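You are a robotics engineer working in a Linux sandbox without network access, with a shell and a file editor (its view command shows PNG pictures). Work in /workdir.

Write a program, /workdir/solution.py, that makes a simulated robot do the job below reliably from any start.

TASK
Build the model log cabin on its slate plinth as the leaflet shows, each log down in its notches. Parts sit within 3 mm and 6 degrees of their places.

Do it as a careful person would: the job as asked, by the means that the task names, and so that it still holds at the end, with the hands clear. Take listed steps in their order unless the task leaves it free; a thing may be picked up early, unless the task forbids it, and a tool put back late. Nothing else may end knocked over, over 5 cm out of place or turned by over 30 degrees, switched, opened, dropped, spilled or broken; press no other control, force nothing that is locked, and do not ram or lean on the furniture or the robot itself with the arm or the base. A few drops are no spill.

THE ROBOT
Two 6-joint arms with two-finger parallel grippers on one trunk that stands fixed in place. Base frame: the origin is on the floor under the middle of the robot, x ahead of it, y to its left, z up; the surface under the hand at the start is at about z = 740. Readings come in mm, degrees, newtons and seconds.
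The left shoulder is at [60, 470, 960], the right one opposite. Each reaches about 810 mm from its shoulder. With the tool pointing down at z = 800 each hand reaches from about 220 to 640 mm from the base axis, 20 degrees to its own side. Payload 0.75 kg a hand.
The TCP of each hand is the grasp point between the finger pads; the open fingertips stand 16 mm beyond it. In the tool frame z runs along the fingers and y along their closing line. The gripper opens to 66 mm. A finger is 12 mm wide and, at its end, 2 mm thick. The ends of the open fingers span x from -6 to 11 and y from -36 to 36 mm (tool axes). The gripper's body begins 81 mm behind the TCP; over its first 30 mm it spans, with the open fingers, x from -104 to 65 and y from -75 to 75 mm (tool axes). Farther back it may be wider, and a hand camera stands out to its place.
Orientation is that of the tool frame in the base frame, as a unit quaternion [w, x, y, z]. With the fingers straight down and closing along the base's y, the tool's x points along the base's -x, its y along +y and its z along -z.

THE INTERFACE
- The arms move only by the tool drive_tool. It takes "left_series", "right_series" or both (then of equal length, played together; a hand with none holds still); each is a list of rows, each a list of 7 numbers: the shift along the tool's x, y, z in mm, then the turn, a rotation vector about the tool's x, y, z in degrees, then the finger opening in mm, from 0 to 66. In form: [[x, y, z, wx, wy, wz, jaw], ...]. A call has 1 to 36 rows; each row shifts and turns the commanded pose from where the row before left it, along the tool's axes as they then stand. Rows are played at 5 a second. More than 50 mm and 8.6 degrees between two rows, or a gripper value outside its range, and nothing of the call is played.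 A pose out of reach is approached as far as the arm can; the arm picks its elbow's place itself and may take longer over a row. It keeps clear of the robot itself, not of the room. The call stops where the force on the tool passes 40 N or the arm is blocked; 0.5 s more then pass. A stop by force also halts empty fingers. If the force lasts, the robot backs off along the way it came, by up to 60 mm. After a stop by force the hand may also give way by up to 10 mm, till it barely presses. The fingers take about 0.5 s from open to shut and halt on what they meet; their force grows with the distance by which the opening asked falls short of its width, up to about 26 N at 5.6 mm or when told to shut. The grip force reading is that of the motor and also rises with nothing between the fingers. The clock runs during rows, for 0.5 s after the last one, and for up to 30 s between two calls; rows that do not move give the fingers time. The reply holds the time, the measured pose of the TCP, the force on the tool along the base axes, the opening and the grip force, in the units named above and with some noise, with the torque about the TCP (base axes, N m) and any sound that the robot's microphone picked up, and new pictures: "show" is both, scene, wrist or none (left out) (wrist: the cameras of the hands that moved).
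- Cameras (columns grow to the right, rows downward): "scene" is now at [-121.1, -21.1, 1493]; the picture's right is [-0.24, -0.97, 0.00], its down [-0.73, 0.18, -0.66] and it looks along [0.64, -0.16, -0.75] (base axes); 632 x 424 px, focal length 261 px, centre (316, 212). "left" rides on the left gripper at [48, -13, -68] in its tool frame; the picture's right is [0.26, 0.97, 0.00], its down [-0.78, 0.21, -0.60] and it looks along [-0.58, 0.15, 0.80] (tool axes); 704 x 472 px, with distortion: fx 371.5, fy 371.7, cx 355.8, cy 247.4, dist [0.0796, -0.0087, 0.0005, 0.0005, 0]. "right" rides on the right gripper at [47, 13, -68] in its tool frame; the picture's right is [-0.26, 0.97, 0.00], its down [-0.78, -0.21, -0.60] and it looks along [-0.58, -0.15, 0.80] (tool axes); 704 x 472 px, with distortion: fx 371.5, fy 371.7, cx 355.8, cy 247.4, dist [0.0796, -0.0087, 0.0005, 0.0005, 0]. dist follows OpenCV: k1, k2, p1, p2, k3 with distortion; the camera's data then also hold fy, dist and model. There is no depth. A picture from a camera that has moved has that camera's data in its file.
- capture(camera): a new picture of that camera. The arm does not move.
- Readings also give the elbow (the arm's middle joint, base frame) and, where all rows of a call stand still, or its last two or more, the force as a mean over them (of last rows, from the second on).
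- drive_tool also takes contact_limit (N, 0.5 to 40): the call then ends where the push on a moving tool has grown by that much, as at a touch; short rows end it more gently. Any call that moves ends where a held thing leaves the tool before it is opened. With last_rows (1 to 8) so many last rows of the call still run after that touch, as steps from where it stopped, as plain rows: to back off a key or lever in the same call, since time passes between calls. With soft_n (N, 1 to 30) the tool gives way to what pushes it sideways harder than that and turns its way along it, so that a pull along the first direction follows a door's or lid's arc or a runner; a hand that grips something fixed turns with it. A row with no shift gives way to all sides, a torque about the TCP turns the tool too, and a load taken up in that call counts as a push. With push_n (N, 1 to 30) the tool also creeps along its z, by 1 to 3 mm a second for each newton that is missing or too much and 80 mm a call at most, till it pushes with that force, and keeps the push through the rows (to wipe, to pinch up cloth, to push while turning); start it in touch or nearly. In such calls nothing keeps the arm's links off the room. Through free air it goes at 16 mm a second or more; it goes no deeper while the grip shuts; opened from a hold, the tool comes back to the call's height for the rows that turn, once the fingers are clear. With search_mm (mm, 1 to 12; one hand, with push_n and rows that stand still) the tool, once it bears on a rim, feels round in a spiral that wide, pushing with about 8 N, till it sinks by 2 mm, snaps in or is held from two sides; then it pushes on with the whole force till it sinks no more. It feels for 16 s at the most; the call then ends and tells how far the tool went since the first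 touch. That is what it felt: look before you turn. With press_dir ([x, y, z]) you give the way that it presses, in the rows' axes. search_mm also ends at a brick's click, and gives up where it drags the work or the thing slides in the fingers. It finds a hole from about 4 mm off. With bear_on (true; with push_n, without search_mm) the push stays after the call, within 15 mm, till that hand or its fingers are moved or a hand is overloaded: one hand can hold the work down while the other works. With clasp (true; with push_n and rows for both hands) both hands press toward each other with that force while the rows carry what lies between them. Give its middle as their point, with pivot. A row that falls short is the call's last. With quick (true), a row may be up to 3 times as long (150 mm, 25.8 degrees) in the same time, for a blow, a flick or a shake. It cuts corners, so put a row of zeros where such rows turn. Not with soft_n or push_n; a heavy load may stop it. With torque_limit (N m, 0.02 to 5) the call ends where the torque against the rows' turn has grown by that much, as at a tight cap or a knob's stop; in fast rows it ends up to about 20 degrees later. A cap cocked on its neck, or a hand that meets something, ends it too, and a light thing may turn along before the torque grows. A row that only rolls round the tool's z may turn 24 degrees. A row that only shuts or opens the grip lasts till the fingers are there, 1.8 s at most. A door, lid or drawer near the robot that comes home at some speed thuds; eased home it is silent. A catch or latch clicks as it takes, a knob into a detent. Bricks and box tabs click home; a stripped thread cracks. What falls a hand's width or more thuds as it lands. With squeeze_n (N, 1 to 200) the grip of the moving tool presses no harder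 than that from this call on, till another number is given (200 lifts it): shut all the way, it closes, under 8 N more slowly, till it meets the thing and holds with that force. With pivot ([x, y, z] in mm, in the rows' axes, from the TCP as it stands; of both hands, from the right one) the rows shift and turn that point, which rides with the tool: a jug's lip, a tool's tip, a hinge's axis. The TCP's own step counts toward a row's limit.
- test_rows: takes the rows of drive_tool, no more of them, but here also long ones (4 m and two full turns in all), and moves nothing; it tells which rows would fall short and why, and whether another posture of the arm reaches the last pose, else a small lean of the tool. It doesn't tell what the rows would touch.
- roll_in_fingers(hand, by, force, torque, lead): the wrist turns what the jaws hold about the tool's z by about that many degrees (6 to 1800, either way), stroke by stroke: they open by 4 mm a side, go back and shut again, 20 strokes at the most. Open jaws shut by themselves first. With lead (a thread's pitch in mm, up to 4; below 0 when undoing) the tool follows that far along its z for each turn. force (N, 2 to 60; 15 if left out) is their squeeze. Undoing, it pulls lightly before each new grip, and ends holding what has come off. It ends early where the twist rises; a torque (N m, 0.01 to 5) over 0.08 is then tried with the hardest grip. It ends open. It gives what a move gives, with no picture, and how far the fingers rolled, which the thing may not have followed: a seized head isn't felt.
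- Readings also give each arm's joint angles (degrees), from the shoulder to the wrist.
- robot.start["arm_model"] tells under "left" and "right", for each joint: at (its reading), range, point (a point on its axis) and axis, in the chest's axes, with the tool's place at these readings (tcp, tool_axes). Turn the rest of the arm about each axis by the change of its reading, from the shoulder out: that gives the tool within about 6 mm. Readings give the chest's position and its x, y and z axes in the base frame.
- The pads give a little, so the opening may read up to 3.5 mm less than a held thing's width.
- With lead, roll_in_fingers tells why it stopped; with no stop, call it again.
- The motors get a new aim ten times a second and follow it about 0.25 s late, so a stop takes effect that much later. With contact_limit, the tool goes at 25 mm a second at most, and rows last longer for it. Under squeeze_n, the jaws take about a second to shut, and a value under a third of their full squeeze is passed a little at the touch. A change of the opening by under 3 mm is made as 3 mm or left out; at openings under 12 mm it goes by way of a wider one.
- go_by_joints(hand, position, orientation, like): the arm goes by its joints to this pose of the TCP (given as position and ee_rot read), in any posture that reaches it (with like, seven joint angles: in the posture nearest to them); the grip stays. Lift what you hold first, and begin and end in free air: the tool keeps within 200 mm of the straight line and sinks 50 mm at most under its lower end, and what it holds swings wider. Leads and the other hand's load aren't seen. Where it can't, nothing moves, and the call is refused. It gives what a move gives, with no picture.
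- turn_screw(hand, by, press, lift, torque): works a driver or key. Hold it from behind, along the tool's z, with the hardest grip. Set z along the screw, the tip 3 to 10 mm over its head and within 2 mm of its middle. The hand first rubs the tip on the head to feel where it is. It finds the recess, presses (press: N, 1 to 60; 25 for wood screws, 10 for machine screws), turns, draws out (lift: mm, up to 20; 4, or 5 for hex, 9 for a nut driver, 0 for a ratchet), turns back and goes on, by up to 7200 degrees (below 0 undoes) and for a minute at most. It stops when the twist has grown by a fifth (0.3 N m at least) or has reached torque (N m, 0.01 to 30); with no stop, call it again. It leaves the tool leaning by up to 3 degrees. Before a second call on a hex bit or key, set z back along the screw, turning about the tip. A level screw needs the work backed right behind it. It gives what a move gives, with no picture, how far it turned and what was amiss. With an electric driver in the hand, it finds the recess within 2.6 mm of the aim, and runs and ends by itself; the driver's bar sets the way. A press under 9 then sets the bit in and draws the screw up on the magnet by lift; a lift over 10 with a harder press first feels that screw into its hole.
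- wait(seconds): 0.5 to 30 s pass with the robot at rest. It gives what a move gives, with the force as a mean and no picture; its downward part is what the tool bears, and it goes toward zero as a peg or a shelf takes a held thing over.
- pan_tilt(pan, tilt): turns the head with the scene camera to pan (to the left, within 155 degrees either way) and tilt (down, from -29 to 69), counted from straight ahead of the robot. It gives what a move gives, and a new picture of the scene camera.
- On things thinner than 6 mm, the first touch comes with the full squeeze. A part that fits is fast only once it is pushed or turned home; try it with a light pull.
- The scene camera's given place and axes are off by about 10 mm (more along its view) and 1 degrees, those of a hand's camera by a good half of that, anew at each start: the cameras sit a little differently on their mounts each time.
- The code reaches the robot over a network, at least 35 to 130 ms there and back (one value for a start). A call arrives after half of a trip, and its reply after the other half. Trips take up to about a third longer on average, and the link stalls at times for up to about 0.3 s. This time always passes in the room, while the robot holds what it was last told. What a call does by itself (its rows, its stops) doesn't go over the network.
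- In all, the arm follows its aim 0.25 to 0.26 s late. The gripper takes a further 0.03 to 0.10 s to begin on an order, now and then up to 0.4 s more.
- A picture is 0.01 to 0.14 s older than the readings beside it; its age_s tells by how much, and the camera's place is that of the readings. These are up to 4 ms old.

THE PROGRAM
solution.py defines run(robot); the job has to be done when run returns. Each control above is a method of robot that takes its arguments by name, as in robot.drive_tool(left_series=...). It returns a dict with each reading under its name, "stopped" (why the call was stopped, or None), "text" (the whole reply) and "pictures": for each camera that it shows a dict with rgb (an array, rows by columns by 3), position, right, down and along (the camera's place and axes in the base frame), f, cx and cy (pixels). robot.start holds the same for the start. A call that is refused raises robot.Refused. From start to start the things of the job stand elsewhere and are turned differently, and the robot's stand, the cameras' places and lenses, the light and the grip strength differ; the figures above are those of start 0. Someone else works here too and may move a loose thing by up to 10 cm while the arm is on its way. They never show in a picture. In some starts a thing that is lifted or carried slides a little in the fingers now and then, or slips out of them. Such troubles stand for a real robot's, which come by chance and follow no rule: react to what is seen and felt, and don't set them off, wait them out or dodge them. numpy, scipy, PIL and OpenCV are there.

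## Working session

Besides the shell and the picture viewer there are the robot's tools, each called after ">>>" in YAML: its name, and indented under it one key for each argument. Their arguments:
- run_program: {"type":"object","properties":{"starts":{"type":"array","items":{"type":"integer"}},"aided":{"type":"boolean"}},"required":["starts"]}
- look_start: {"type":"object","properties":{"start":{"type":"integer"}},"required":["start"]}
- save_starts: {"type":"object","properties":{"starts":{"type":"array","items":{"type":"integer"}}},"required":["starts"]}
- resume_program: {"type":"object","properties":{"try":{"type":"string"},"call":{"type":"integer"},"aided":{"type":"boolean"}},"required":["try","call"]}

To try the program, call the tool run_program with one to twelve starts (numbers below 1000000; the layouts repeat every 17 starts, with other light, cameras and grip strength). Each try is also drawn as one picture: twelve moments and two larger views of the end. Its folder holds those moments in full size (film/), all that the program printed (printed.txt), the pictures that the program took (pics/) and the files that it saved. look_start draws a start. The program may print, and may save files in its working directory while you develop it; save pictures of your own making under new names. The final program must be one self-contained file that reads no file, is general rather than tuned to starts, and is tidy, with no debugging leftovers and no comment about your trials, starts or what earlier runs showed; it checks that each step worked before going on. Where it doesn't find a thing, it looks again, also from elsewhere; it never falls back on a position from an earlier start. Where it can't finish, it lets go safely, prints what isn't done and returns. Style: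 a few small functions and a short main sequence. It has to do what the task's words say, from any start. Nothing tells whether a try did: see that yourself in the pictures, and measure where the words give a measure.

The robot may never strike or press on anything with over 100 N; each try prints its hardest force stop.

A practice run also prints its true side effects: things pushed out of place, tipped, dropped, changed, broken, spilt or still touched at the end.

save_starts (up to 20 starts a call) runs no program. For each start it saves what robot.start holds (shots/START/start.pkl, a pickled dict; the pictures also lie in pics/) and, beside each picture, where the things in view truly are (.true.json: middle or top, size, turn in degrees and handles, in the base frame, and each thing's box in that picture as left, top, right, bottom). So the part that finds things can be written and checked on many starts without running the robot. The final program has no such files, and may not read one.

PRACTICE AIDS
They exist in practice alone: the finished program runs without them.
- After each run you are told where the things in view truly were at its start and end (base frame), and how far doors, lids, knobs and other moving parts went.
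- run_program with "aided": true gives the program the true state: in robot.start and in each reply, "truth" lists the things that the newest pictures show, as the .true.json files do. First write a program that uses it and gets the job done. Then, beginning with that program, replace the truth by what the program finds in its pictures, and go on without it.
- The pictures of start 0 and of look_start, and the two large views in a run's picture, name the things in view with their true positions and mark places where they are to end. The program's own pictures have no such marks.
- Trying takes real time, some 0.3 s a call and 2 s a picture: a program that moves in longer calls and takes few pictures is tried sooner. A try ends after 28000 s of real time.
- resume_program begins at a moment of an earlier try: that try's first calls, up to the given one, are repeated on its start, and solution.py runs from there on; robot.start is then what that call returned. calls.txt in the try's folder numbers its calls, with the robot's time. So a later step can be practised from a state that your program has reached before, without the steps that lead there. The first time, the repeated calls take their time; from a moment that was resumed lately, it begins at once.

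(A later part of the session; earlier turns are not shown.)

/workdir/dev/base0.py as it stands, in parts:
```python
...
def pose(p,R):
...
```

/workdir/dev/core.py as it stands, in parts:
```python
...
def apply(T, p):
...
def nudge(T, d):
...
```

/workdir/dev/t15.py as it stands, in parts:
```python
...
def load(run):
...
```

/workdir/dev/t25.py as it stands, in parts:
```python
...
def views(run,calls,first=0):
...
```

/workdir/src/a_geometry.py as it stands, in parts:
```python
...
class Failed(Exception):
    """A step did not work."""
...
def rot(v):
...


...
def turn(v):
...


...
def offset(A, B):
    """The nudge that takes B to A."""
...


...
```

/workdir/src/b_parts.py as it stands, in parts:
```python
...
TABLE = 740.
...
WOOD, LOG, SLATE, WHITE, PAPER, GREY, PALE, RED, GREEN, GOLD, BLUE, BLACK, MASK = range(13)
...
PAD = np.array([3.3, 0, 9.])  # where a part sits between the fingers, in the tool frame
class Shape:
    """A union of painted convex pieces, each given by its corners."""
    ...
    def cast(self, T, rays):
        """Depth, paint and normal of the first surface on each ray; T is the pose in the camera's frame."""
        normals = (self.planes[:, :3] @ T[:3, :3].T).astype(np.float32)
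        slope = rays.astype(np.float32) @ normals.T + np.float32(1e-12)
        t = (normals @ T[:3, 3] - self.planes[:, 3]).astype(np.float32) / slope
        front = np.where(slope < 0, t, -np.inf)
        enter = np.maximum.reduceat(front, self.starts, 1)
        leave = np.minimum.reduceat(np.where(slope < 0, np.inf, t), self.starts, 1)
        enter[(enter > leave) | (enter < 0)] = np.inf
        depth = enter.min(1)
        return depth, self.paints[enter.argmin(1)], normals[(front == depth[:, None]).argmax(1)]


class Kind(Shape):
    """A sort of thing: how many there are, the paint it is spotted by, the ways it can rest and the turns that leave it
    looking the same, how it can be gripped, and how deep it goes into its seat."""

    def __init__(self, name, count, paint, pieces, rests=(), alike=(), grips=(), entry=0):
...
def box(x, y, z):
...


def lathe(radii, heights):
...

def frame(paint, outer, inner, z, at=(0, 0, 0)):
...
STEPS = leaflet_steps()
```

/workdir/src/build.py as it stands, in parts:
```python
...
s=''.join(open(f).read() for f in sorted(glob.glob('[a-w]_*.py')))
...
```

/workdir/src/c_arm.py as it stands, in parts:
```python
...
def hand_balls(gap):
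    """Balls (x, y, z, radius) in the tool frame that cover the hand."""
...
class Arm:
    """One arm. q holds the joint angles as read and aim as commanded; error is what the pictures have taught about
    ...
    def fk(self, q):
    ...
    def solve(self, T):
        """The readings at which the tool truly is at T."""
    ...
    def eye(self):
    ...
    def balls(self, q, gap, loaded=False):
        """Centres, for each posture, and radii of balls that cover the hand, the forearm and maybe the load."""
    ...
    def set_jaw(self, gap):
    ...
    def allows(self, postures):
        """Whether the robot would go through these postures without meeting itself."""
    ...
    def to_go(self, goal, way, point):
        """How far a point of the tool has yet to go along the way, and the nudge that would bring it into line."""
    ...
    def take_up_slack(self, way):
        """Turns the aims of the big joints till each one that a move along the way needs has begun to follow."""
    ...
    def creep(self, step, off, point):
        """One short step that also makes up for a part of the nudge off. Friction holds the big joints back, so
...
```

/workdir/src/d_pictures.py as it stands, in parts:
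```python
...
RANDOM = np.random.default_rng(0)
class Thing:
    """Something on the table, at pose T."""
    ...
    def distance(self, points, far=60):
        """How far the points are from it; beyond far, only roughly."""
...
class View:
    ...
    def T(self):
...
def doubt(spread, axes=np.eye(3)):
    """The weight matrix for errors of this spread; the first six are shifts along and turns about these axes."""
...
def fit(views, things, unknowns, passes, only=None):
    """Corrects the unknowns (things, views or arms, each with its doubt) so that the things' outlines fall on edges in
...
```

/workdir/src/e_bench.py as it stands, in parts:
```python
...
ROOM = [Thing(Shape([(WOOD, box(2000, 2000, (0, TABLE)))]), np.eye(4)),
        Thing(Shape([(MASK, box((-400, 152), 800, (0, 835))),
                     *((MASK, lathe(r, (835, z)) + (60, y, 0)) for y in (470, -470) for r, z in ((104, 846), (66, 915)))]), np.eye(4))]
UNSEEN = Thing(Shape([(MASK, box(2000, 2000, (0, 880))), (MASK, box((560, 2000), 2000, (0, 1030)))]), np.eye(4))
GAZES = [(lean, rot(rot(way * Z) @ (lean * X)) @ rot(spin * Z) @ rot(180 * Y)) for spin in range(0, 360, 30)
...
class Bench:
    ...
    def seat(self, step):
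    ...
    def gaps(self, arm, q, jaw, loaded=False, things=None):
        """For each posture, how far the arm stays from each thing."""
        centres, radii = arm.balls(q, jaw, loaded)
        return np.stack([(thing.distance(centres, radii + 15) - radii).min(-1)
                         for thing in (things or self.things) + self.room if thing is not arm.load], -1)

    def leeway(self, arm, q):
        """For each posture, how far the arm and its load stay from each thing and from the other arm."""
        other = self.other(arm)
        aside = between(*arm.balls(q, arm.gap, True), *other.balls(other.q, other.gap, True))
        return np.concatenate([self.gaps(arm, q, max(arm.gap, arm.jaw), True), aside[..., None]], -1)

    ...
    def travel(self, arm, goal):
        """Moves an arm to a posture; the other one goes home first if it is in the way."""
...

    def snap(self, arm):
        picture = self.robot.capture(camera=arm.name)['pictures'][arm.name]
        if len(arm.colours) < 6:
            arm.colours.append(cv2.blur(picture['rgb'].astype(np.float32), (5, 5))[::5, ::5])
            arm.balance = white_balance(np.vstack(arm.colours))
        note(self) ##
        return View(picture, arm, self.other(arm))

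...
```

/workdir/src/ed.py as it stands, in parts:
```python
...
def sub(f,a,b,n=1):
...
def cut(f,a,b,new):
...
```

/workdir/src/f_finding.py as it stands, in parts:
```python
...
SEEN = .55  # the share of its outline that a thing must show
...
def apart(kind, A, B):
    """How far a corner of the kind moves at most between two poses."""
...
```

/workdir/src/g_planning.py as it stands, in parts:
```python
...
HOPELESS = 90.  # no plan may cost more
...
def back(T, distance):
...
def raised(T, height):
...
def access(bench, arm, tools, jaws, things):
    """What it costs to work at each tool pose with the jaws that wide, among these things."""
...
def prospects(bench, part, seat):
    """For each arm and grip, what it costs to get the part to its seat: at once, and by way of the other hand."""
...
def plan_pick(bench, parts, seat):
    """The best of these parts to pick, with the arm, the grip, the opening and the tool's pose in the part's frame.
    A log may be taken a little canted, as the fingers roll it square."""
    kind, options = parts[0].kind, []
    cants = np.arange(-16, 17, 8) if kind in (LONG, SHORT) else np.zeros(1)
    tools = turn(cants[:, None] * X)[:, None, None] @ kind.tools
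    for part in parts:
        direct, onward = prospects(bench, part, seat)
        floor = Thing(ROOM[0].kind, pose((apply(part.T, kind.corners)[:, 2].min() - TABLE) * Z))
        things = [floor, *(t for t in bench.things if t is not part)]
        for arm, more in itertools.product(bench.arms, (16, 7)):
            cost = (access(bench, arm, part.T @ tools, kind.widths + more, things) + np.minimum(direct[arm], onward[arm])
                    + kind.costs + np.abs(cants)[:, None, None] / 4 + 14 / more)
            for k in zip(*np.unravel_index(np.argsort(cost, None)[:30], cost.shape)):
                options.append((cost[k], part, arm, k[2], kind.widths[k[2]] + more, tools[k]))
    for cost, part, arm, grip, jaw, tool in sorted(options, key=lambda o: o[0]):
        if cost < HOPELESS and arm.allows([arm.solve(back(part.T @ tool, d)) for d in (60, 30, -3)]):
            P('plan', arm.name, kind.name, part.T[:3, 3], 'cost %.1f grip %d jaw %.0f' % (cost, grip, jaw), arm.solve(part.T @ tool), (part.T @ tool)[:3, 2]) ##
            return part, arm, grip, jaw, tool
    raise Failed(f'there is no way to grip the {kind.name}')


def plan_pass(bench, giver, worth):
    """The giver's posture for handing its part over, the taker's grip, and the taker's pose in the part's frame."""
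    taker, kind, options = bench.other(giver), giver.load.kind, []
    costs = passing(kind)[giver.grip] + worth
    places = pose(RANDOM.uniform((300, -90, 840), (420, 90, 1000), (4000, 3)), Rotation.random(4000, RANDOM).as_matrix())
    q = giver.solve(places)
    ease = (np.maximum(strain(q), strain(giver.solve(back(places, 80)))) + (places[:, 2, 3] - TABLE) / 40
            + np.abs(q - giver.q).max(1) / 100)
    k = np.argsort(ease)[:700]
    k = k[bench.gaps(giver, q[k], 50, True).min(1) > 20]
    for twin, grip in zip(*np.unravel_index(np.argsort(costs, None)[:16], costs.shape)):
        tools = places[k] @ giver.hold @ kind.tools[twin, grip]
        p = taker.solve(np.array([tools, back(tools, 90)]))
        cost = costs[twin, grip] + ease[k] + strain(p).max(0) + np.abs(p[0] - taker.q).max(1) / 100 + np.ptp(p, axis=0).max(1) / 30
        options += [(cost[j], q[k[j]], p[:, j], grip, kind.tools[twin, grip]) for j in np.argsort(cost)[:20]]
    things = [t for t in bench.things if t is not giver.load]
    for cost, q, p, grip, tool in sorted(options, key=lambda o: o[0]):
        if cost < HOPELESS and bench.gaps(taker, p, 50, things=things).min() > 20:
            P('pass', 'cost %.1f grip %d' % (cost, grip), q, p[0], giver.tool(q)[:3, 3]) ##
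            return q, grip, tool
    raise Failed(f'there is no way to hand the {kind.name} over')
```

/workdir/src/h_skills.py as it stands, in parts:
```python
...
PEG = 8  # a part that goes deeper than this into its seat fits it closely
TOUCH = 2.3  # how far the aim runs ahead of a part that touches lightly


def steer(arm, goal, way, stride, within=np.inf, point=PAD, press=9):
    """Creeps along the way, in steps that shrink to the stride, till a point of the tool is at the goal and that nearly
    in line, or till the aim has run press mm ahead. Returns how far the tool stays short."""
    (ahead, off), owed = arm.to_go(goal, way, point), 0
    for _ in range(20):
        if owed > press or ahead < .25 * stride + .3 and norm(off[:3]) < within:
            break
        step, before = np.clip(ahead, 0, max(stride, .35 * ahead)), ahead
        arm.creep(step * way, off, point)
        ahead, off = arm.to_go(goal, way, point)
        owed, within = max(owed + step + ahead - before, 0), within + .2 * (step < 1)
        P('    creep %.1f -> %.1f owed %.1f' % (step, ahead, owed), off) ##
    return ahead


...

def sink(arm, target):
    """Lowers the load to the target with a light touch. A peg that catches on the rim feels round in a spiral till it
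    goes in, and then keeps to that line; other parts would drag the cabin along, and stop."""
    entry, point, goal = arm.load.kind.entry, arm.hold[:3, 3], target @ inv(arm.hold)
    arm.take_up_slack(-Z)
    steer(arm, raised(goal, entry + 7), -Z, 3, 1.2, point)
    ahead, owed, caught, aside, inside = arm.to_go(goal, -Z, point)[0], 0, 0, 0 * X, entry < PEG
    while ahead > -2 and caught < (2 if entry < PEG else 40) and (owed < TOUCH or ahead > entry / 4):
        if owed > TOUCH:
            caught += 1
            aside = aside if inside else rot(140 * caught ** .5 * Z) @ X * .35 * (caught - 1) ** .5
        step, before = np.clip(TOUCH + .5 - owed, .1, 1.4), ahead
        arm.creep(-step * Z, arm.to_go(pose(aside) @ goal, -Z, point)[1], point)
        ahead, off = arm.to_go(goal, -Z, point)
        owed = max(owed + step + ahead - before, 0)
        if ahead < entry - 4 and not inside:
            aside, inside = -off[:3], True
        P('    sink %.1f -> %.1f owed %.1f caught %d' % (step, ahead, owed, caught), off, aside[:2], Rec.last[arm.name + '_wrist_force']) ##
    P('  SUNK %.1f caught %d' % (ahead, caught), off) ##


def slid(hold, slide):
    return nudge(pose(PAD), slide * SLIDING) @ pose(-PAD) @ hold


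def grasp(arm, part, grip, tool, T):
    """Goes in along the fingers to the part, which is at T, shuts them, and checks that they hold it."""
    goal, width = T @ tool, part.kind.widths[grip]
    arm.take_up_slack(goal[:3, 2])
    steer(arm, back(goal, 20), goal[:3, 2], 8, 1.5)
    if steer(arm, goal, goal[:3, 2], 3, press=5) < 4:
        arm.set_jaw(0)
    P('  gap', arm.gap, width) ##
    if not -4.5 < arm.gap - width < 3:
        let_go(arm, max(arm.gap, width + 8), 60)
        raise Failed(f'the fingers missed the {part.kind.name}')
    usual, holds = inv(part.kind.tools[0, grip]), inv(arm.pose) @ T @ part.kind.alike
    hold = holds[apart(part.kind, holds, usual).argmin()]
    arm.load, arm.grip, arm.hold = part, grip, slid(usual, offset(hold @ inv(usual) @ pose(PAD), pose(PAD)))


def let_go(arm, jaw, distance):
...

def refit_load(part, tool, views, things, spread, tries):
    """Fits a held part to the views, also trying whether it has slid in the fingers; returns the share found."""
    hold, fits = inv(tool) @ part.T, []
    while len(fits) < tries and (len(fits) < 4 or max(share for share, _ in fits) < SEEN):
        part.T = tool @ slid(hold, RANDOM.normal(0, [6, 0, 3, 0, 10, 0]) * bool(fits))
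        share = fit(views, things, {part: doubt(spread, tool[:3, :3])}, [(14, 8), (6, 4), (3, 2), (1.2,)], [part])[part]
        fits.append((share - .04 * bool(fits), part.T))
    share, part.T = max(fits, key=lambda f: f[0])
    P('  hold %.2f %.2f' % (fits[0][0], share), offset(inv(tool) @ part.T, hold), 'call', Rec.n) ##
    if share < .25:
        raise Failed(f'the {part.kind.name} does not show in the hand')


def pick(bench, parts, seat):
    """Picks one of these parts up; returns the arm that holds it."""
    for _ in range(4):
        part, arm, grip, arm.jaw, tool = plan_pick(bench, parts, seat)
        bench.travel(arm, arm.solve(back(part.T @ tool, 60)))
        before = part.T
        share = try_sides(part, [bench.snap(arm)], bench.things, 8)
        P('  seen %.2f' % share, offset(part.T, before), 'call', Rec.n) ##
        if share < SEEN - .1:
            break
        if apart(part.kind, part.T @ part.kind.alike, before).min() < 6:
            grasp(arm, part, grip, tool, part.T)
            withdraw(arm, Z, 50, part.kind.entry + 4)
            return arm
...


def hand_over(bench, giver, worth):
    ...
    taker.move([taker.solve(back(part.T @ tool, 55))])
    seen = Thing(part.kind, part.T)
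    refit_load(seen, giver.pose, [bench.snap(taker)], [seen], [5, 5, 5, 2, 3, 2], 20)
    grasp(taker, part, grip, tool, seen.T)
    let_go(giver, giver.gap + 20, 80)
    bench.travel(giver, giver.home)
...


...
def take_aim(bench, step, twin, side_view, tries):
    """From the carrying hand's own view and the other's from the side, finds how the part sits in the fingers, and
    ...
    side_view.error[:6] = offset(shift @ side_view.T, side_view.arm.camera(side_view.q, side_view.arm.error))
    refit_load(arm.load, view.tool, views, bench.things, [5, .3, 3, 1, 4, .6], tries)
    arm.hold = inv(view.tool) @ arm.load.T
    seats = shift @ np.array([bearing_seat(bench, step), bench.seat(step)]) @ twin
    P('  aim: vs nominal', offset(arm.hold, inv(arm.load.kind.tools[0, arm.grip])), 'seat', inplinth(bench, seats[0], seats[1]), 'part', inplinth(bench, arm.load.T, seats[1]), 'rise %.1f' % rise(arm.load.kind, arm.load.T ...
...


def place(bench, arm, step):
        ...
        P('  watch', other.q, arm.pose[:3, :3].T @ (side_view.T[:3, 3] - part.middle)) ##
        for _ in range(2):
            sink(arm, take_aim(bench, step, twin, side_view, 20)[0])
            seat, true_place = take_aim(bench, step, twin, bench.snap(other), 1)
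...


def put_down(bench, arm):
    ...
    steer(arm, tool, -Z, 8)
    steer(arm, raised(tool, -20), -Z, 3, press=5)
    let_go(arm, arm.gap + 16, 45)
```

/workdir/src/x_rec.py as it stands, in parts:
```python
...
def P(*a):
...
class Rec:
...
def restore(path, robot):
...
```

```bash
cd /workdir/src; cat i_main.py x_rec.py build.py ed.py
```

```text
# ---------------------------------------------------------------- the job

def get_ready(bench):
    """Brings both arms home and finds how their cameras sit and tint."""
    for arm in bench.arms[::-1]:
        arm.jaw = 30.
        arm.move([arm.home])
        arm.resync()
        fit_mount(bench.snap(arm))


def inspect(bench, step, fresh=False):
    """Looks at a built part, and at its fellow in the course, from three sides; strikes off what is out of place."""
    steps = [s for s in bench.built if STEPS[s].kind is STEPS[step].kind and STEPS[s].bearers == STEPS[step].bearers]
    middle, size = np.mean([bench.built[s].middle for s in steps], 0), STEPS[step].kind.size
    views = [view for bearing in ((-150, -90, -30) if STEPS[step].kind is DOOR else (-150, -30, 90))
             for view in bench.look(middle, 130 + .6 * size, bench.plinth.T[:3, :3] @ side(bearing, 35))]
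    unknowns = ({bench.built[s]: doubt(3 * FREE) for s in steps} | {bench.built[s]: doubt(LEVEL) for s in STEPS[step].bearers}
                | {view: doubt([1, 1, 1, .3, .3, .3, .2]) for view in views})
    shares = fit(views, bench.things, unknowns, [(6, 4), (3, 2), (1.2,)], [bench.plinth, *(t for t in bench.things if t in unknowns)])
    if shares[bench.plinth] < .35:
        raise Failed('the plinth is not where it was')
    for s in steps:
        part, ideal = bench.built[s], Thing(STEPS[s].kind, bench.seat(s))
        P('INSPECT', s, part.kind.name, '%.2f %.2f' % (shares[part], shares[bench.plinth]), offset(inv(bench.plinth.T) @ part.T, STEPS[s].seat), 'off %.1f rise %.1f' % (norm(part.middle - ideal.middle), rise(part.kind, part.T, ideal.T)), 'call', Rec.n) ##
        limit = 2.8 if fresh and s == step else 7
        if shares[part] < SEEN - .15 or norm(part.middle - ideal.middle) > limit or rise(part.kind, part.T, ideal.T) > 2.8:
            del bench.built[s]


def build(bench, step):
    """Fetches the step's part, unless a hand holds it already, and sets it in its place on the parts that bear it."""
    kind, seat = STEPS[step].kind, bench.seat(step)
    P('STEP', step, kind.name, 'call', Rec.n, 'time', Rec.time, 'cpu %.0f' % time.process_time(), time.strftime('%X')) ##
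    arm = next((arm for arm in bench.arms if arm.load), None) or pick(bench, clear_site(bench, kind), seat)
    part = arm.load
    direct, onward = prospects(bench, part, seat)
    while direct[arm][arm.grip] > onward[arm][arm.grip]:
        taker = bench.other(arm)
        arm = hand_over(bench, arm, np.minimum(direct[taker], onward[taker]))
    place(bench, arm, step)
    bench.built[step] = part
    count = len(bench.built)
    inspect(bench, step, True)
    if len(bench.built) < count:
        raise Failed(f'a {kind.name} is out of place')
    for arm in bench.arms:
        if not arm.at_home:
            bench.travel(arm, arm.home)


def clear_site(bench, kind):
    """Takes away what has strayed onto the cabin; returns the parts of this kind to choose from."""
    strays = sorted((t for t in bench.loose if norm((t.middle - bench.plinth.T[:3, 3])[:2]) < 90), key=lambda t: t.middle[2])
    while strays and [t.kind for t in strays] != [kind]:
        put_down(bench, pick(bench, strays[-1:], strays.pop().T))
    parts = strays or [t for t in bench.loose if t.kind is kind]
    if not parts:
        raise Failed(f'no {kind.name} is to be seen')
    return parts


def stand_back(bench):
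    """Brings both arms home from wherever they stopped, the empty hands first."""
    for arm in sorted(bench.arms, key=lambda arm: bool(arm.load)):
        with suppress(Failed, bench.robot.Refused):
            arm.set_jaw(0 if arm.load else arm.gap + 8)
        if not arm.at_home and bench.leeway(arm, arm.q).min() < 14:
            with suppress(Failed, bench.robot.Refused):
                withdraw(arm, Z if arm.load else -arm.pose[:3, 2], 45)
        with suppress(Failed, bench.robot.Refused):
            arm.resync()
        with suppress(Failed, bench.robot.Refused):
            bench.travel(arm, arm.home)


def review(bench, strict=False):
    """Inspects every part that nothing rests on."""
    count = len(bench.built)
    for step in set(bench.built).difference(*(STEPS[s].bearers for s in bench.built)):
        if step in bench.built:
            inspect(bench, step)
    if strict and len(bench.built) < count:
        raise Failed('a part has come out of place')


def recover(bench, patient):
    """Gets back to a known state. A part that is still held stays in the hand, if patient."""
    stand_back(bench)
    loaded = [arm for arm in bench.arms if arm.load]
    if not (loaded and patient):
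        for arm in loaded:
            put_down(bench, arm)
        review(bench)
        survey(bench)


def assemble(bench):
    """Builds step by step, and starts afresh from what there is after each trouble."""
    troubles = []
    while len(troubles) < TROUBLES:
        try:
            if troubles:
                recover(bench, troubles.count(troubles[-1]) % 3 > 0)
            while len(bench.built) < len(STEPS):
                checkpoint(bench) ##
                build(bench, min(set(range(len(STEPS))) - set(bench.built)))
            return review(bench, True)
        except (Failed, bench.robot.Refused) as trouble:
            P('TROUBLE', trouble, 'call', Rec.n) ##
            troubles.append(len(bench.built))


def finish(bench):
    """Lays down what is still held, clears the hands and tells what is left to do."""
    stand_back(bench)
    for arm in bench.arms:
        if arm.load:
            with suppress(Failed, bench.robot.Refused):
                put_down(bench, arm)
            stand_back(bench)
    left = [step.kind.name for k, step in enumerate(STEPS) if k not in bench.built]
    print('Not in place: ' + ', '.join(left) if left else 'The cabin is built.')
    P('END', left, 'call', Rec.n) ##


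TROUBLES = 5


def run(robot):
    robot = Rec(robot) ##
    bench = Bench(robot)
    get_ready(bench)
    survey(bench, take_bearings(bench))
    assemble(bench)
    finish(bench)


import pickle, time, os, traceback
cv2.setNumThreads(1)
np.set_printoptions(suppress=True, linewidth=200, precision=2)
_OUT = None
def P(*a):
    global _OUT
    _OUT = _OUT or open('out.txt', 'w')
    print(*a, file=_OUT, flush=True)
class Rec:
    n = time = 0
    def __init__(s, robot):
        s.r = robot; s.start = robot.start; s.Refused = robot.Refused; s.f = open('rec.pkl', 'wb'); s.put('start', {}, s.start)
    def put(s, name, k, r):
        r = dict(r); r['pictures'] = {c: dict(p, rgb=cv2.imencode('.png', p['rgb'])[1]) for c, p in r.get('pictures', {}).items()}
        pickle.dump((name, k, r), s.f); s.f.flush()
    def __getattr__(s, name):
        def call(**k):
            r = getattr(s.r, name)(**k); Rec.n += 1; Rec.last = r; Rec.time = r.get('time', Rec.time); s.put(name, k, r); return r
        return call
NAMED = {k.name: k for k in KINDS + list(STANDS.values())}
FIXED = dict(r0=ROOM[0], r1=ROOM[1], unseen=UNSEEN)
class Pk(pickle.Pickler):
    def persistent_id(s, o):
        if isinstance(o, Kind): return o.name
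        if isinstance(o, Rec): return 'robot'
        if o is ROOM: return 'room'
        if isinstance(o, list) and o and getattr(o[0], 'ndim', 0) == 3: return 'colours'
        if isinstance(o, Thing) and o in FIXED.values(): return next(k for k in FIXED if FIXED[k] is o)
        if isinstance(o, type) and o.__name__ in ('Bench', 'Arm', 'Thing', 'View'): return o.__name__
def checkpoint(bench):
    Pk(open('bench_%d.pkl' % Rec.n, 'wb')).dump(bench)
def note(bench):
    os.makedirs('st', exist_ok=True); Pk(open('st/%d.pkl' % Rec.n, 'wb')).dump(bench)
def restore(path, robot):
    u = type('U', (pickle.Unpickler,), dict(persistent_load=lambda s, k: (NAMED | FIXED | dict(colours=[0] * 6, robot=robot, room=ROOM, Bench=Bench, Arm=Arm, Thing=Thing, View=View))[k]))
    return u(open(path, 'rb')).load()
def inplinth(bench, A, B):
    return offset(inv(bench.plinth.T) @ A, inv(bench.plinth.T) @ B)
"""build.py [final | extra files...]: concatenates the sources; lines ending in ## are dev-only."""
import sys,glob,os
os.chdir(os.path.dirname(os.path.abspath(__file__)))
s=''.join(open(f).read() for f in sorted(glob.glob('[a-w]_*.py')))
if sys.argv[1:]==['final']:
    s=''.join(l for l in s.splitlines(True) if not l.rstrip().endswith('##'))
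elif sys.argv[1:2]==['resume']:
    s+=open('x_rec.py').read()+'''
def run(robot):
    Rec.n = %s
    assemble(restore('/workdir/runs/%s/bench_%s.pkl', Rec(robot)))
'''%(sys.argv[3],sys.argv[2],sys.argv[3])+''.join(open(f).read() for f in sys.argv[4:])
else:
    s+=''.join(open(f).read() for f in ['x_rec.py']+sys.argv[1:])
compile(s,'solution.py','exec');open('../solution.py','w').write(s);print(s.count('\n'),'lines')
import os;os.chdir('/workdir/src')
def sub(f,a,b,n=1):
    s=open(f).read();assert s.count(a)>=1,(f,a);open(f,'w').write(s.replace(a,b) if n==0 else s.replace(a,b,n))
def cut(f,a,b,new):
    s=open(f).read();i=s.index(a);j=s.index(b,i) if b else len(s);open(f,'w').write(s[:i]+new+s[j:])
```

```bash
cd /workdir/dev; cat off.py; cat t30.py; cat t34.py; cat t35.py; cat ../src/x_exp8.py ../src/x_low.py; ls ../runs | tail -40 | tr '\n' ' '; df -h /workdir | tail -1
```

```text
import sys,pickle,json,types,time;sys.path.insert(0,'/workdir')
import solution as S
from solution import *
from vw import grid
S.P=print
def records(run):
    f=open(f'/workdir/runs/{run}/rec.pkl','rb')
    while True:
        try: name,k,r=pickle.load(f)
        except EOFError: return
        for p in r.get('pictures',{}).values(): p['rgb']=cv2.imdecode(p['rgb'],1)
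        yield name,k,r
def truth(n):
    return [({'cabin plinth':PLINTH,'long log':LONG,'short log':SHORT,'gable':GABLE}[x['name']],np.array(x['centre']),x['yaw']) for x in json.load(open(f'/workdir/shots/{n%17}/pics/000_scene.true.json'))['things']]
def draw(v,things,k=1):
    im=cv2.resize(np.clip(v.rgb[:,:,::-1]*1.15,0,255).astype(np.uint8),None,fx=k,fy=k,interpolation=cv2.INTER_CUBIC);sc=v.scene(things)
    for t in sc:
        p,o,a,b=v.outline(t,sc)
        for uv,m,m2 in zip(v.pixels(p),a,b): cv2.circle(im,tuple(np.round(((uv+.5)*k-.5)*8).astype(int).tolist()),6,(0,255,0) if m!=m2 else (255,128,0),-1,cv2.LINE_AA,3)
    return im
def pics(run):
    return {i:r['pictures'][k['camera']] for i,(n,k,r) in enumerate(records(run)) if n=='capture'}
import glob,os
def rebuild(run,calls,at=None):
    """views at these calls from the checkpoints"""
    cps=sorted(int(f.split('_')[-1][:-4]) for f in glob.glob(f'/workdir/runs/{run}/bench_*.pkl'));B={};out={}
    f=open(f'/workdir/runs/{run}/rec.pkl','rb')
    for i in range(max(calls)+1):
        n,k,r=pickle.load(f)
        if 'left_ee_rot' in r: last=r
        if i in calls and n=='capture':
            c=at or max([c for c in cps if c<i] or cps[:1])
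            if c not in B: B[c]=restore(f'/workdir/runs/{run}/bench_{c}.pkl',None)
            b=B[c];[a.read(last) for a in b.arms];a=b.arms[k['camera']=='left'];p=r['pictures'][a.name];p['rgb']=cv2.imdecode(p['rgb'],1)
            out[i]=b,View(p,a,b.other(a))
    return out
import sys;sys.path.insert(0,'/workdir/dev')
from off import *
class R:
    Refused=KeyError
    def test_rows(s,**k): return {}
S.P=print
for run,n in (('019_start3',1155),('019_start8',1169),('019_start13',1148),('019_start7',1691)):
    b=restore(f'/workdir/runs/{run}/bench_{n}.pkl',R())
    step=min(set(range(19))-set(b.built));kind=STEPS[step].kind
    parts=[t for t in b.loose if t.kind is kind]
    print(run,step,[ (t.T[:3,3].round(),t.T[:3,0].round(2)) for t in parts])
    try: S.plan_pick(b,parts,b.seat(step))
    except S.Failed as e: print(e)
    part=parts[0];arm=b.arms[0]
    tools=part.T@kind.tools
    for tw in range(len(tools)):
      for g in range(tools.shape[1]):
        T=tools[tw,g]
        if T[2,2]<-.8 and (kind.costs[g]<1.5):
            q=arm.solve(np.array([T,back(T,60)]));gp=b.gaps(arm,q,36,things=[t for t in b.things if t is not part])
            print(tw,g,T[:3,2],T[:3,0],q[0],strain(q),gp.min(0)[-2:],gp.min(0)[:-2].min())
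    print(open(f'/workdir/runs/{run}/calls.txt').read().count('test_rows'))
import sys;sys.path.insert(0,'/workdir/dev')
from off import *
b=restore('/workdir/runs/019_start6/st/323.pkl',None)
facing,own=[View(pickle.load(open(f'/workdir/runs/023_start6/{a.name}.pkl','rb'))['pictures'][a.name],a,b.other(a)) for a in b.arms]
g=b.arms[1];part=g.load;hold=g.hold;tool=g.pose
PS=[(14, 8), (6, 4), (3, 2), (1.2,)]
for name,views,un in (('own',[own],{}),('both',[own,facing],{facing:doubt([2.5,2.5,2.5,.5,.5,.5,.2])})):
  for things in ([part],b.things):
    print(name,len(things))
    rng=np.random.default_rng(1)
    for k in range(8):
        facing.error=np.zeros(7)
        s=rng.normal(0,[6,0,3,0,10,0])*bool(k)
        part.T=tool@slid(hold,s)
        sh=fit(views,things,{part:doubt([5,.3,3,1,4,.6],tool[:3,:3])}|un,PS,[part])[part]
        print('  ',s[[0,2,4]],'%.2f'%sh,offset(inv(tool)@part.T,hold),facing.error)
import sys;sys.path.insert(0,'/workdir/dev')
from off import *
import re
from scipy.optimize import differential_evolution as de
D=[]
for run in ('021_start8','022_start8'):
    L=open(f'/workdir/runs/{run}/out.txt').read().splitlines()
    for i,l in enumerate(L):
        m=re.match(r'(\w+) y (\S+) z (\S+) cant (\S+) spin (\S+) lean (\S+) jaw (\S+) -> \((\S+), " meet',l)
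        if m:
            y,z,c,s,le,j,x=map(float,m.groups()[1:])
            if run[2]=='1' and i<len(L)-2: j=66
            if c<=32 and z<=800: D.append((y,z,c,s,le,j,x))
D=np.array(D);print(len(D))
C=[]
for y,z,c,s,le,j,x in D:
    B=hand_balls(j);T=pose((x,y,z),rot(c*Y)@rot(90*Z)@rot(le*Y)@rot(s*Z)@rot(180*Y));C.append(np.c_[apply(T,B[:,:3]),B[:,3]])
C=np.array(C)
def gaps(p):
    F,H,R,H2=p
    d1=np.maximum(C[...,0]-F,C[...,2]-H)-C[...,3]
    d2=np.maximum(np.hypot(C[...,0]-60,np.abs(C[...,1])-470)-R,C[...,2]-H2)-C[...,3]
    return np.minimum(d1,d2).min(1)
r=de(lambda p:(gaps(p)**2).mean(),[(150,200),(800,880),(60,130),(830,950)],seed=0,tol=1e-4);print(r.x,r.fun**.5)
g=gaps(r.x)
for d,e in zip(D,g):
    if abs(e)>3.5: print(d,round(e,1))


import re
def limit(robot, arm, y, z, cant, spin, jaw, lean=0):
    R = rot(cant * Y) @ rot(90 * Z) @ rot(lean * Y) @ rot(spin * Z) @ rot(180 * Y)
    xs = np.arange(280, 135, -5.)
    q = arm.ik(pose(np.c_[xs, xs * 0 + y, xs * 0 + z], R))
    path = [*np.linspace(arm.aim, q[0], 8)[1:], *q[1:]]
    arm.jaw = jaw
    try:
        r = robot.test_rows(**arm.rows(np.array(path)))
    except robot.Refused as e:
        P(arm.name, y, z, cant, spin, jaw, 'refused', e); return
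    m = re.search(r'\(row (\d+): ([^;]*); short by ([\d.]+)', r['text'])
    P(arm.name, 'y', y, 'z', z, 'cant', cant, 'spin', spin, 'lean', lean, 'jaw', jaw, '->', (280 - 5 * (int(m[1]) - 7) + float(m[3]), m[2][-22:], q[min(max(int(m[1]) - 7, 0), len(q) - 1)].round()) if m else r['text'][:80])

def run(robot):
    bench = Bench(robot)
    right, left = bench.arms
    for arm in bench.arms[::-1]:
        arm.move([arm.home]); arm.resync()
    for jaw in (45, 35, 27):
        right.set_jaw(jaw)
        for y in (-300, -440, -550):
            for cant in (0, 8, 16, 24, 32):
                limit(robot, right, y, 766, cant, 0, jaw)
    for lean in (-30, 30):
        for cant in (0, 16):
            limit(robot, right, -300, 766, cant, 0, jaw, lean)
    right.set_jaw(42)
    for spin in (0, 90, 270):
        for cant in (0, 15, 30, 45):
            limit(robot, right, -100, 800, cant, spin, 42)

def low_steps(courses):
    steps, eaves = [], SILL + courses * COURSE + .7
    steps = STEPS[:2 * courses]; n = len(steps); down = pose((courses - 6) * COURSE * Z)
    return steps + [Step(s.kind, down @ s.seat, [b - 12 + n - (b > 12) for b in s.bearers]) for s in STEPS[13:18]]
START = int(os.getcwd().split('start')[-1]) if 'start' in os.getcwd() else 0
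STEPS[:] = low_steps(2) + [STEPS[18]] if START % 2 == 0 else [STEPS[12], STEPS[18]]
TROUBLES = 2
002_start1 003_start0 004_start0 005_start0 005_start1 006_start1 007_start0 008_start0 009_start10 009_start11 009_start13 009_start3 009_start6 009_start8 010_start8 011_start0 012_start0 012_start1 013_start0 014_start0 014_start1 015_start0 015_start1 016_start0 017_start0 018_start1 018_start2 018_start4 018_start5 019_start10 019_start13 019_start3 019_start6 019_start7 019_start8 020_start8 021_start8 022_start8 023_start6 /dev/vda        252G  2.3G   79G   3% /
```

```bash
cd /workdir/src; cat > /tmp/e1.py <<'EOF'
import sys;sys.path.insert(0,'/workdir/src')
from ed import *
# 1. keep-off
sub('e_bench.py',"UNSEEN = Thing(","""KEEP_OFF = Thing(Shape([(MASK, box((-400, 178), 800, (0, 828))),  # where the robot lets no hand go, by its readings
                        *((MASK, lathe(113, (0, 865)) + (60, y, 0)) for y in (470, -470))]), np.eye(4))
UNSEEN = Thing(""")
cut('e_bench.py',"        centres, radii = arm.balls(q, jaw, loaded)\n","    def leeway","""        hand, balls = hand_balls(jaw), arm.balls(q, jaw, loaded)
        gaps = [thing.clearance(*balls) for thing in (things or self.things) + self.room if thing is not arm.load]
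        return np.stack([*gaps, KEEP_OFF.clearance(apply(arm.fk(q), hand[:, :3]), hand[:, 3])], -1)

""")
sub('d_pictures.py',"""        return d


def camera_pose""","""        return d

    def clearance(self, centres, radii):
        return (self.distance(centres, radii + 15) - radii).min(-1)


def camera_pose""")
sub('e_bench.py',"""    def snap(self, arm):""","""    def go_home(self):
        for arm in self.arms:
            if not arm.at_home:
                self.travel(arm, arm.home)

    def snap(self, arm):""")
cut('g_planning.py',"    A log may be taken a little canted","def plan_pass",'''    A log or gable may be taken a little canted, as the fingers turn it square."""
    kind, options = parts[0].kind, []
    cants = np.arange(-21, 22, 7) if kind.paint == LOG else np.zeros(1)
    tools = pose(-PAD) @ np.eye(4)
    tools = kind.tools @ pose(PAD) @ turn(cants[:, None] * X)[:, None, None] @ pose(-PAD)
    for part in parts:
        direct, onward = prospects(bench, part, seat)
        floor = Thing(ROOM[0].kind, pose((apply(part.T, kind.corners)[:, 2].min() - TABLE) * Z))
        for arm, more in itertools.product(bench.arms, (16, 7)):
            cost = (access(bench, arm, part.T @ tools, kind.widths + more, [floor, *bench.things])
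                    + np.minimum(direct[arm], onward[arm]) + kind.costs + (cants[:, None, None] / 6) ** 2 + 14 / more)
            for k in zip(*np.unravel_index(np.argsort(cost, None)[:40], cost.shape)):
                options.append((cost[k], part, arm, k[2], kind.widths[k[2]] + more, tools[k]))
    for cost, part, arm, grip, jaw, tool in sorted((o for o in options if o[0] < HOPELESS), key=lambda o: o[0]):
        if abs(arm.jaw - jaw) > 1:
            arm.set_jaw(jaw)
        if arm.allows([arm.solve(pose(-2 * X) @ back(part.T @ tool, d)) for d in (60, 30, -3)]):
            P('plan', arm.name, kind.name, part.T[:3, 3], 'cost %.1f grip %d jaw %.0f' % (cost, grip, jaw), arm.solve(part.T @ tool), (part.T @ tool)[:3, 2], 'cant %.0f' % norm(offset(tool, kind.tools[:, grip])[:, 3:], axis=1).min()) ##
            return part, arm, grip, tool
    raise Failed(f'there is no way to grip the {kind.name}')


''')
sub('g_planning.py',"    tools = pose(-PAD) @ np.eye(4)\n","")
sub('g_planning.py',"with the arm, the grip, the opening and the tool's pose in the part's frame.","with the arm (its jaws set), the grip and the tool's pose in the part's frame.")
sub('h_skills.py',"part, arm, grip, arm.jaw, tool = plan_pick","part, arm, grip, tool = plan_pick")
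EOF
python /tmp/e1.py; grep -n "def grips" -A6 b_parts.py
```

```text
97:def grips(points, width, leans, about=(0, 0, 0), cost=0.):
98-    """Tool pose in a part's frame, width and cost of grips from above that close along y, lean about that line and are
99-    then turned by about."""
100-    return [(pose(point, rot(about) @ rot(lean * Y) @ rot(spin * Z) @ rot(180 * Y)) @ pose(-PAD), width, cost)
101-            for point in points for lean in leans for spin in (0, 180)]
102-
103-
```

```bash
cd /workdir/src; cat > /tmp/e2.py <<'EOF'
import sys;sys.path.insert(0,'/workdir/src')
from ed import *
cut('g_planning.py',"    cants = np.arange(-21","    for part in parts:","""    cants = (np.arange(-21, 22, 7) if kind.paint == LOG else np.zeros(1))[:, None, None]
    tools = nudge(kind.tools @ pose(PAD), cants[..., None] * np.r_[0 * X, X]) @ pose(-PAD)
""")
sub('g_planning.py',"(cants[:, None, None] / 6) ** 2","(cants / 6) ** 2")
# 2. touches
sub('h_skills.py',"def steer(arm, goal, way, stride, within=np.inf, point=PAD, press=9):",'''def lag(owed, step, gone):
    """How far the aim has run ahead since the tool last followed it freely."""
    return 0 if gone > max(.6 * step, .8) else max(owed + step - gone, 0)


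def steer(arm, goal, way, stride, within=np.inf, point=PAD, press=12):''')
sub('h_skills.py',"max(owed + step + ahead - before, 0), within +","lag(owed, step, before - ahead), within +")
sub('h_skills.py',"TOUCH = 2.3  # how far the aim runs ahead of a part that touches lightly\n","")
cut('h_skills.py',"def sink(","def slid(",'''def sink(arm, target, touch):
    """Lowers the load to the target till the aim runs touch mm ahead of it. A peg that catches on the rim feels round
    in a spiral till it goes in, and then keeps to that line; other parts would drag the cabin along, and stop."""
    entry, point, goal = arm.load.kind.entry, arm.hold[:3, 3], target @ inv(arm.hold)
    arm.take_up_slack(-Z)
    steer(arm, raised(goal, entry + 7), -Z, 3, 1.2, point)
    ahead, owed, caught, aside, inside = arm.to_go(goal, -Z, point)[0], 0, 0, 0 * X, entry < PEG
    for _ in range(90):
        limit = touch if ahead < entry + 2.5 else 8
        caught = caught + 1 if owed > limit else caught * (entry > PEG)
        if ahead < -2 or caught > (2 if entry < PEG else 40) or owed > limit and ahead < entry / 4:
            break
        if owed > limit and not inside:
            aside = rot(140 * caught ** .5 * Z) @ X * .35 * (caught - 1) ** .5
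        step, before = np.clip(limit + .5 - owed, .1, 1.4), ahead
        arm.creep(-step * Z, arm.to_go(pose(aside) @ goal, -Z, point)[1], point)
        ahead, off = arm.to_go(goal, -Z, point)
        owed = lag(owed, step, before - ahead)
        if ahead < entry - 4 and not inside:
            aside, inside = -off[:3], True
        P('    sink %.1f -> %.1f owed %.1f caught %d' % (step, ahead, owed, caught), off, aside[:2], Rec.last[arm.name + '_wrist_force']) ##
    P('  SUNK %.1f caught %d' % (ahead, caught), arm.to_go(goal, -Z, point)[1]) ##


''')
sub('h_skills.py',"""        for _ in range(2):
            sink(arm, take_aim(bench, step, twin, side_view, 20)[0])""","""        for touch in (2.3, 3.5, 4.7):
            sink(arm, take_aim(bench, step, twin, side_view, 20)[0], touch)""")
sub('h_skills.py',"goal[:3, 2], 3, press=5) < 4","goal[:3, 2], 3, press=7) < 4")
sub('h_skills.py',"-Z, 3, press=5)\n    let_go(arm, arm.gap + 16, 45)","-Z, 3, press=7)\n    let_go(arm, arm.gap + 16, 45)")
# 3. hand-over
cut('h_skills.py',"def refit_load(","def pick(",'''def refit_load(arm, views, things, tries, unsure=()):
    """Finds from the views how the load sits in the fingers, also trying whether it has slid. An unsure view's own
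    place is fitted along with it."""
    part, tool, fits = arm.load, views[0].tool, []
    unknowns = {part: doubt([5, .3, 3, 1, 4, .6], tool[:3, :3])} | {view: doubt([2.5] * 3 + [.5] * 3 + [.2]) for view in unsure}
    while len(fits) < tries and (len(fits) < 4 or max(f[0] for f in fits) < SEEN):
        part.T = tool @ slid(arm.hold, RANDOM.normal(0, [6, 0, 3, 0, 10, 0]) * bool(fits))
        for view in unsure:
            view.error = np.zeros(7)
        share = fit(views, things, unknowns, [(14, 8), (6, 4), (3, 2), (1.2,)], [part])[part]
        fits.append((share - apart(part.kind, part.T, tool @ arm.hold) / 250, part.T, views[-1].error))
    share, part.T, views[-1].error = max(fits, key=lambda f: f[0])
    P('  hold %.2f %.2f' % (fits[0][0], share), offset(inv(tool) @ part.T, arm.hold), *(v.error for v in unsure), 'call', Rec.n) ##
    if share < .25:
        raise Failed(f'the {part.kind.name} does not show in the hand')
    arm.hold = inv(tool) @ part.T


''')
cut('h_skills.py',"    seen = Thing(part.kind, part.T)\n","    let_go(giver","""    own, facing = bench.snap(giver), bench.snap(taker)
    reckoned = facing.T
    refit_load(giver, [own, facing], bench.things, 20, [facing])
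    grasp(taker, part, grip, tool, reckoned @ inv(facing.T) @ part.T)
""")
sub('h_skills.py',"""    refit_load(arm.load, view.tool, views, bench.things, [5, .3, 3, 1, 4, .6], tries)
    arm.hold = inv(view.tool) @ arm.load.T
""","""    refit_load(arm, [view, side_view], bench.things, tries)
""")
# 4./5.
sub('i_main.py',"""    for arm in bench.arms:
        if not arm.at_home:
            bench.travel(arm, arm.home)


def clear_site""","""    bench.go_home()


def clear_site""")
EOF
python /tmp/e2.py; python build.py; cd ../dev; cat > t36.py <<'EOF'
import sys;sys.path.insert(0,'/workdir/dev')
from off import *
class R:
    Refused=KeyError
    def test_rows(s,**k): return {}
S.P=print
def sj(s,g): s.jaw=g
S.Arm.set_jaw=sj
for run,n in (('019_start3',1155),('019_start8',1169),('019_start13',1148),('019_start7',1691)):
    b=restore(f'/workdir/runs/{run}/bench_{n}.pkl',R())
    step=min(set(range(19))-set(b.built))
    for st in (10,0,13,12,17,18,16):
      kind=STEPS[st].kind
      parts=[t for t in b.loose if t.kind is kind]
      if not parts: continue
      t0=time.time()
      p=min(parts,key=lambda t:t.T[0,3])
      try: S.plan_pick(b,[p],b.seat(st))
      except S.Failed as e: print(e)
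      print('   ',run,'%.1fs'%(time.time()-t0))
EOF
export OMP_NUM_THREADS=1 OPENBLAS_NUM_THREADS=1; python t36.py
```

```text
1575 lines
plan right long log [219.14  53.37 758.65] cost 2.2 grip 4 jaw 27 [ 71.73  61.71  55.65   2.3   61.33 -17.04] [ 0.  0. -1.] cant 0
    019_start3 6.7s
plan right short log [ 219.38 -542.85  758.65] cost 6.4 grip 4 jaw 36 [-27.21  20.17 140.    -2.57  24.84  71.44] [-0.12  0.   -0.99] cant 7
    019_start3 5.7s
plan right gable [ 215.37 -696.91  749.3 ] cost 3.2 grip 4 jaw 35 [-54.41  28.74 119.31  -5.13  35.37  45.77] [-0.12  0.   -0.99] cant 7
    019_start3 1.0s
plan right door [ 323.56 -120.96  749.3 ] cost 1.7 grip 12 jaw 49 [ 51.02  39.61  89.4    2.44  49.48 -37.15] [-0. -0. -1.] cant 0
    019_start3 0.6s
plan right chimney [ 378.47 -149.66  753.45] cost 4.5 grip 26 jaw 38 [ 35.64  42.91  95.34  25.45  35.06 -71.42] [-0.04  0.26 -0.97] cant 0
    019_start3 0.7s
plan right flagpole [ 468.43 -114.29  749.3 ] cost 1.0 grip 0 jaw 24 [ 39.25  55.24  55.08   2.67  68.1  -77.98] [-0.  0. -1.] cant 0
    019_start3 2.3s
plan right roof [ 401.08 -694.62  749.3 ] cost 1.0 grip 4 jaw 27 [-35.55  37.89  90.8    3.73  49.92 -32.66] [-0.  0. -1.] cant 0
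    019_start3 0.1s
plan right long log [216.09  61.31 758.65] cost 12.0 grip 5 jaw 27 [ 72.16  68.7   41.81   5.82  71.71 -20.05] [-0.12  0.   -0.99] cant 7
    019_start8 3.4s
plan right short log [ 248.52 -473.9   758.65] cost 5.4 grip 5 jaw 36 [ -0.29  19.91 139.96  -1.99  26.91  87.66] [-0.12 -0.01 -0.99] cant 7
    019_start8 2.2s
plan right gable [ 234.21 -694.72  749.3 ] cost 0.9 grip 4 jaw 35 [-52.68  24.99 125.02  -0.84  29.79  36.76] [ 0.  0. -1.] cant 0
    019_start8 0.7s
plan right door [ 315.17 -116.28  749.3 ] cost 2.8 grip 10 jaw 49 [ 52.8   37.15  94.72   7.86  40.31 -42.94] [ 0.    0.17 -0.98] cant 0
    019_start8 0.2s
plan right chimney [ 216.52 -173.47  740.  ] cost 0.9 grip 12 jaw 42 [ 63.04  29.14 112.32  -1.3   38.48  76.45] [-0. -0. -1.] cant 0
    019_start8 0.3s
plan right flagpole [ 460.48 -114.    749.3 ] cost 1.0 grip 1 jaw 24 [42.29 55.72 54.44 -1.19 69.72 78.38] [-0. -0. -1.] cant 0
    019_start8 0.9s
plan right roof [ 468.13 -722.28  744.17] cost 1.0 grip 4 jaw 27 [-32.71  48.5   72.11   2.41  61.5  -30.68] [-0.01  0.07 -1.  ] cant 0
    019_start8 0.0s
plan right long log [207.04 188.75 758.65] cost 18.1 grip 0 jaw 27 [ 70.44  73.01  38.78  30.79  42.94 -26.11] [-0.19  0.51 -0.84] cant 14
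    019_start13 3.0s
plan right short log [ 218.83 -426.48  758.65] cost 19.5 grip 2 jaw 27 [ 20.17  23.4  137.28 -12.28  35.44 126.11] [-0.24 -0.26 -0.94] cant 14
    019_start13 2.2s
plan right gable [ 217.54 -580.68  749.3 ] cost 2.5 grip 4 jaw 26 [-39.78  16.41 140.88   4.73  19.76  52.67] [ 0.  0. -1.] cant 0
    019_start13 0.8s
plan right door [302.08   9.14 749.3 ] cost 1.6 grip 15 jaw 49 [ 60.47  49.89  70.82   7.72  47.65 -26.77] [ 0.01  0.17 -0.98] cant 0
    019_start13 0.3s
plan right chimney [235.99 -27.02 750.89] cost 2.8 grip 20 jaw 42 [  51.65   43.25  100.24   49.35   30.93 -101.36] [-0.21  0.4  -0.89] cant 0
    019_start13 0.3s
plan right flagpole [447.11   8.09 749.3 ] cost 1.7 grip 23 jaw 24 [ 47.76  48.19  65.9   12.06  33.86 -14.96] [ 0.25  0.43 -0.87] cant 0
    019_start13 0.9s
plan right roof [ 418.25 -602.85  743.22] cost 1.2 grip 4 jaw 27 [-24.7   35.54  96.19   7.6   47.59 -24.94] [-0.01  0.07 -1.  ] cant 0
    019_start13 0.0s
plan right long log [229.89 204.71 758.65] cost 10.5 grip 80 jaw 36 [ 69.79  70.58  43.21  24.87  42.34 -29.  ] [-0.11  0.5  -0.86] cant 7
    019_start7 2.8s
plan right gable [ 228.34 -537.85  749.3 ] cost 1.1 grip 3 jaw 35 [-38.32  19.85 138.85  25.42  32.85  34.69] [ 0.    0.26 -0.97] cant 0
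    019_start7 0.7s
plan right chimney [236.65  29.21 749.3 ] cost 0.9 grip 12 jaw 42 [ 70.33  56.37  59.21   0.96  64.75 -16.3 ] [-0. -0. -1.] cant 0
    019_start7 0.4s
plan right flagpole [478.06  33.87 749.3 ] cost 2.0 grip 5 jaw 24 [49.71 60.74 50.19  1.63 39.11  2.93] [ 0.32  0.39 -0.87] cant 0
    019_start7 0.7s
plan right roof [ 468.82 -572.44  743.04] cost 0.9 grip 4 jaw 27 [-16.08  41.45  85.51   5.15  56.46 -46.92] [-0.05  0.06 -1.  ] cant 0
    019_start7 0.0s
```

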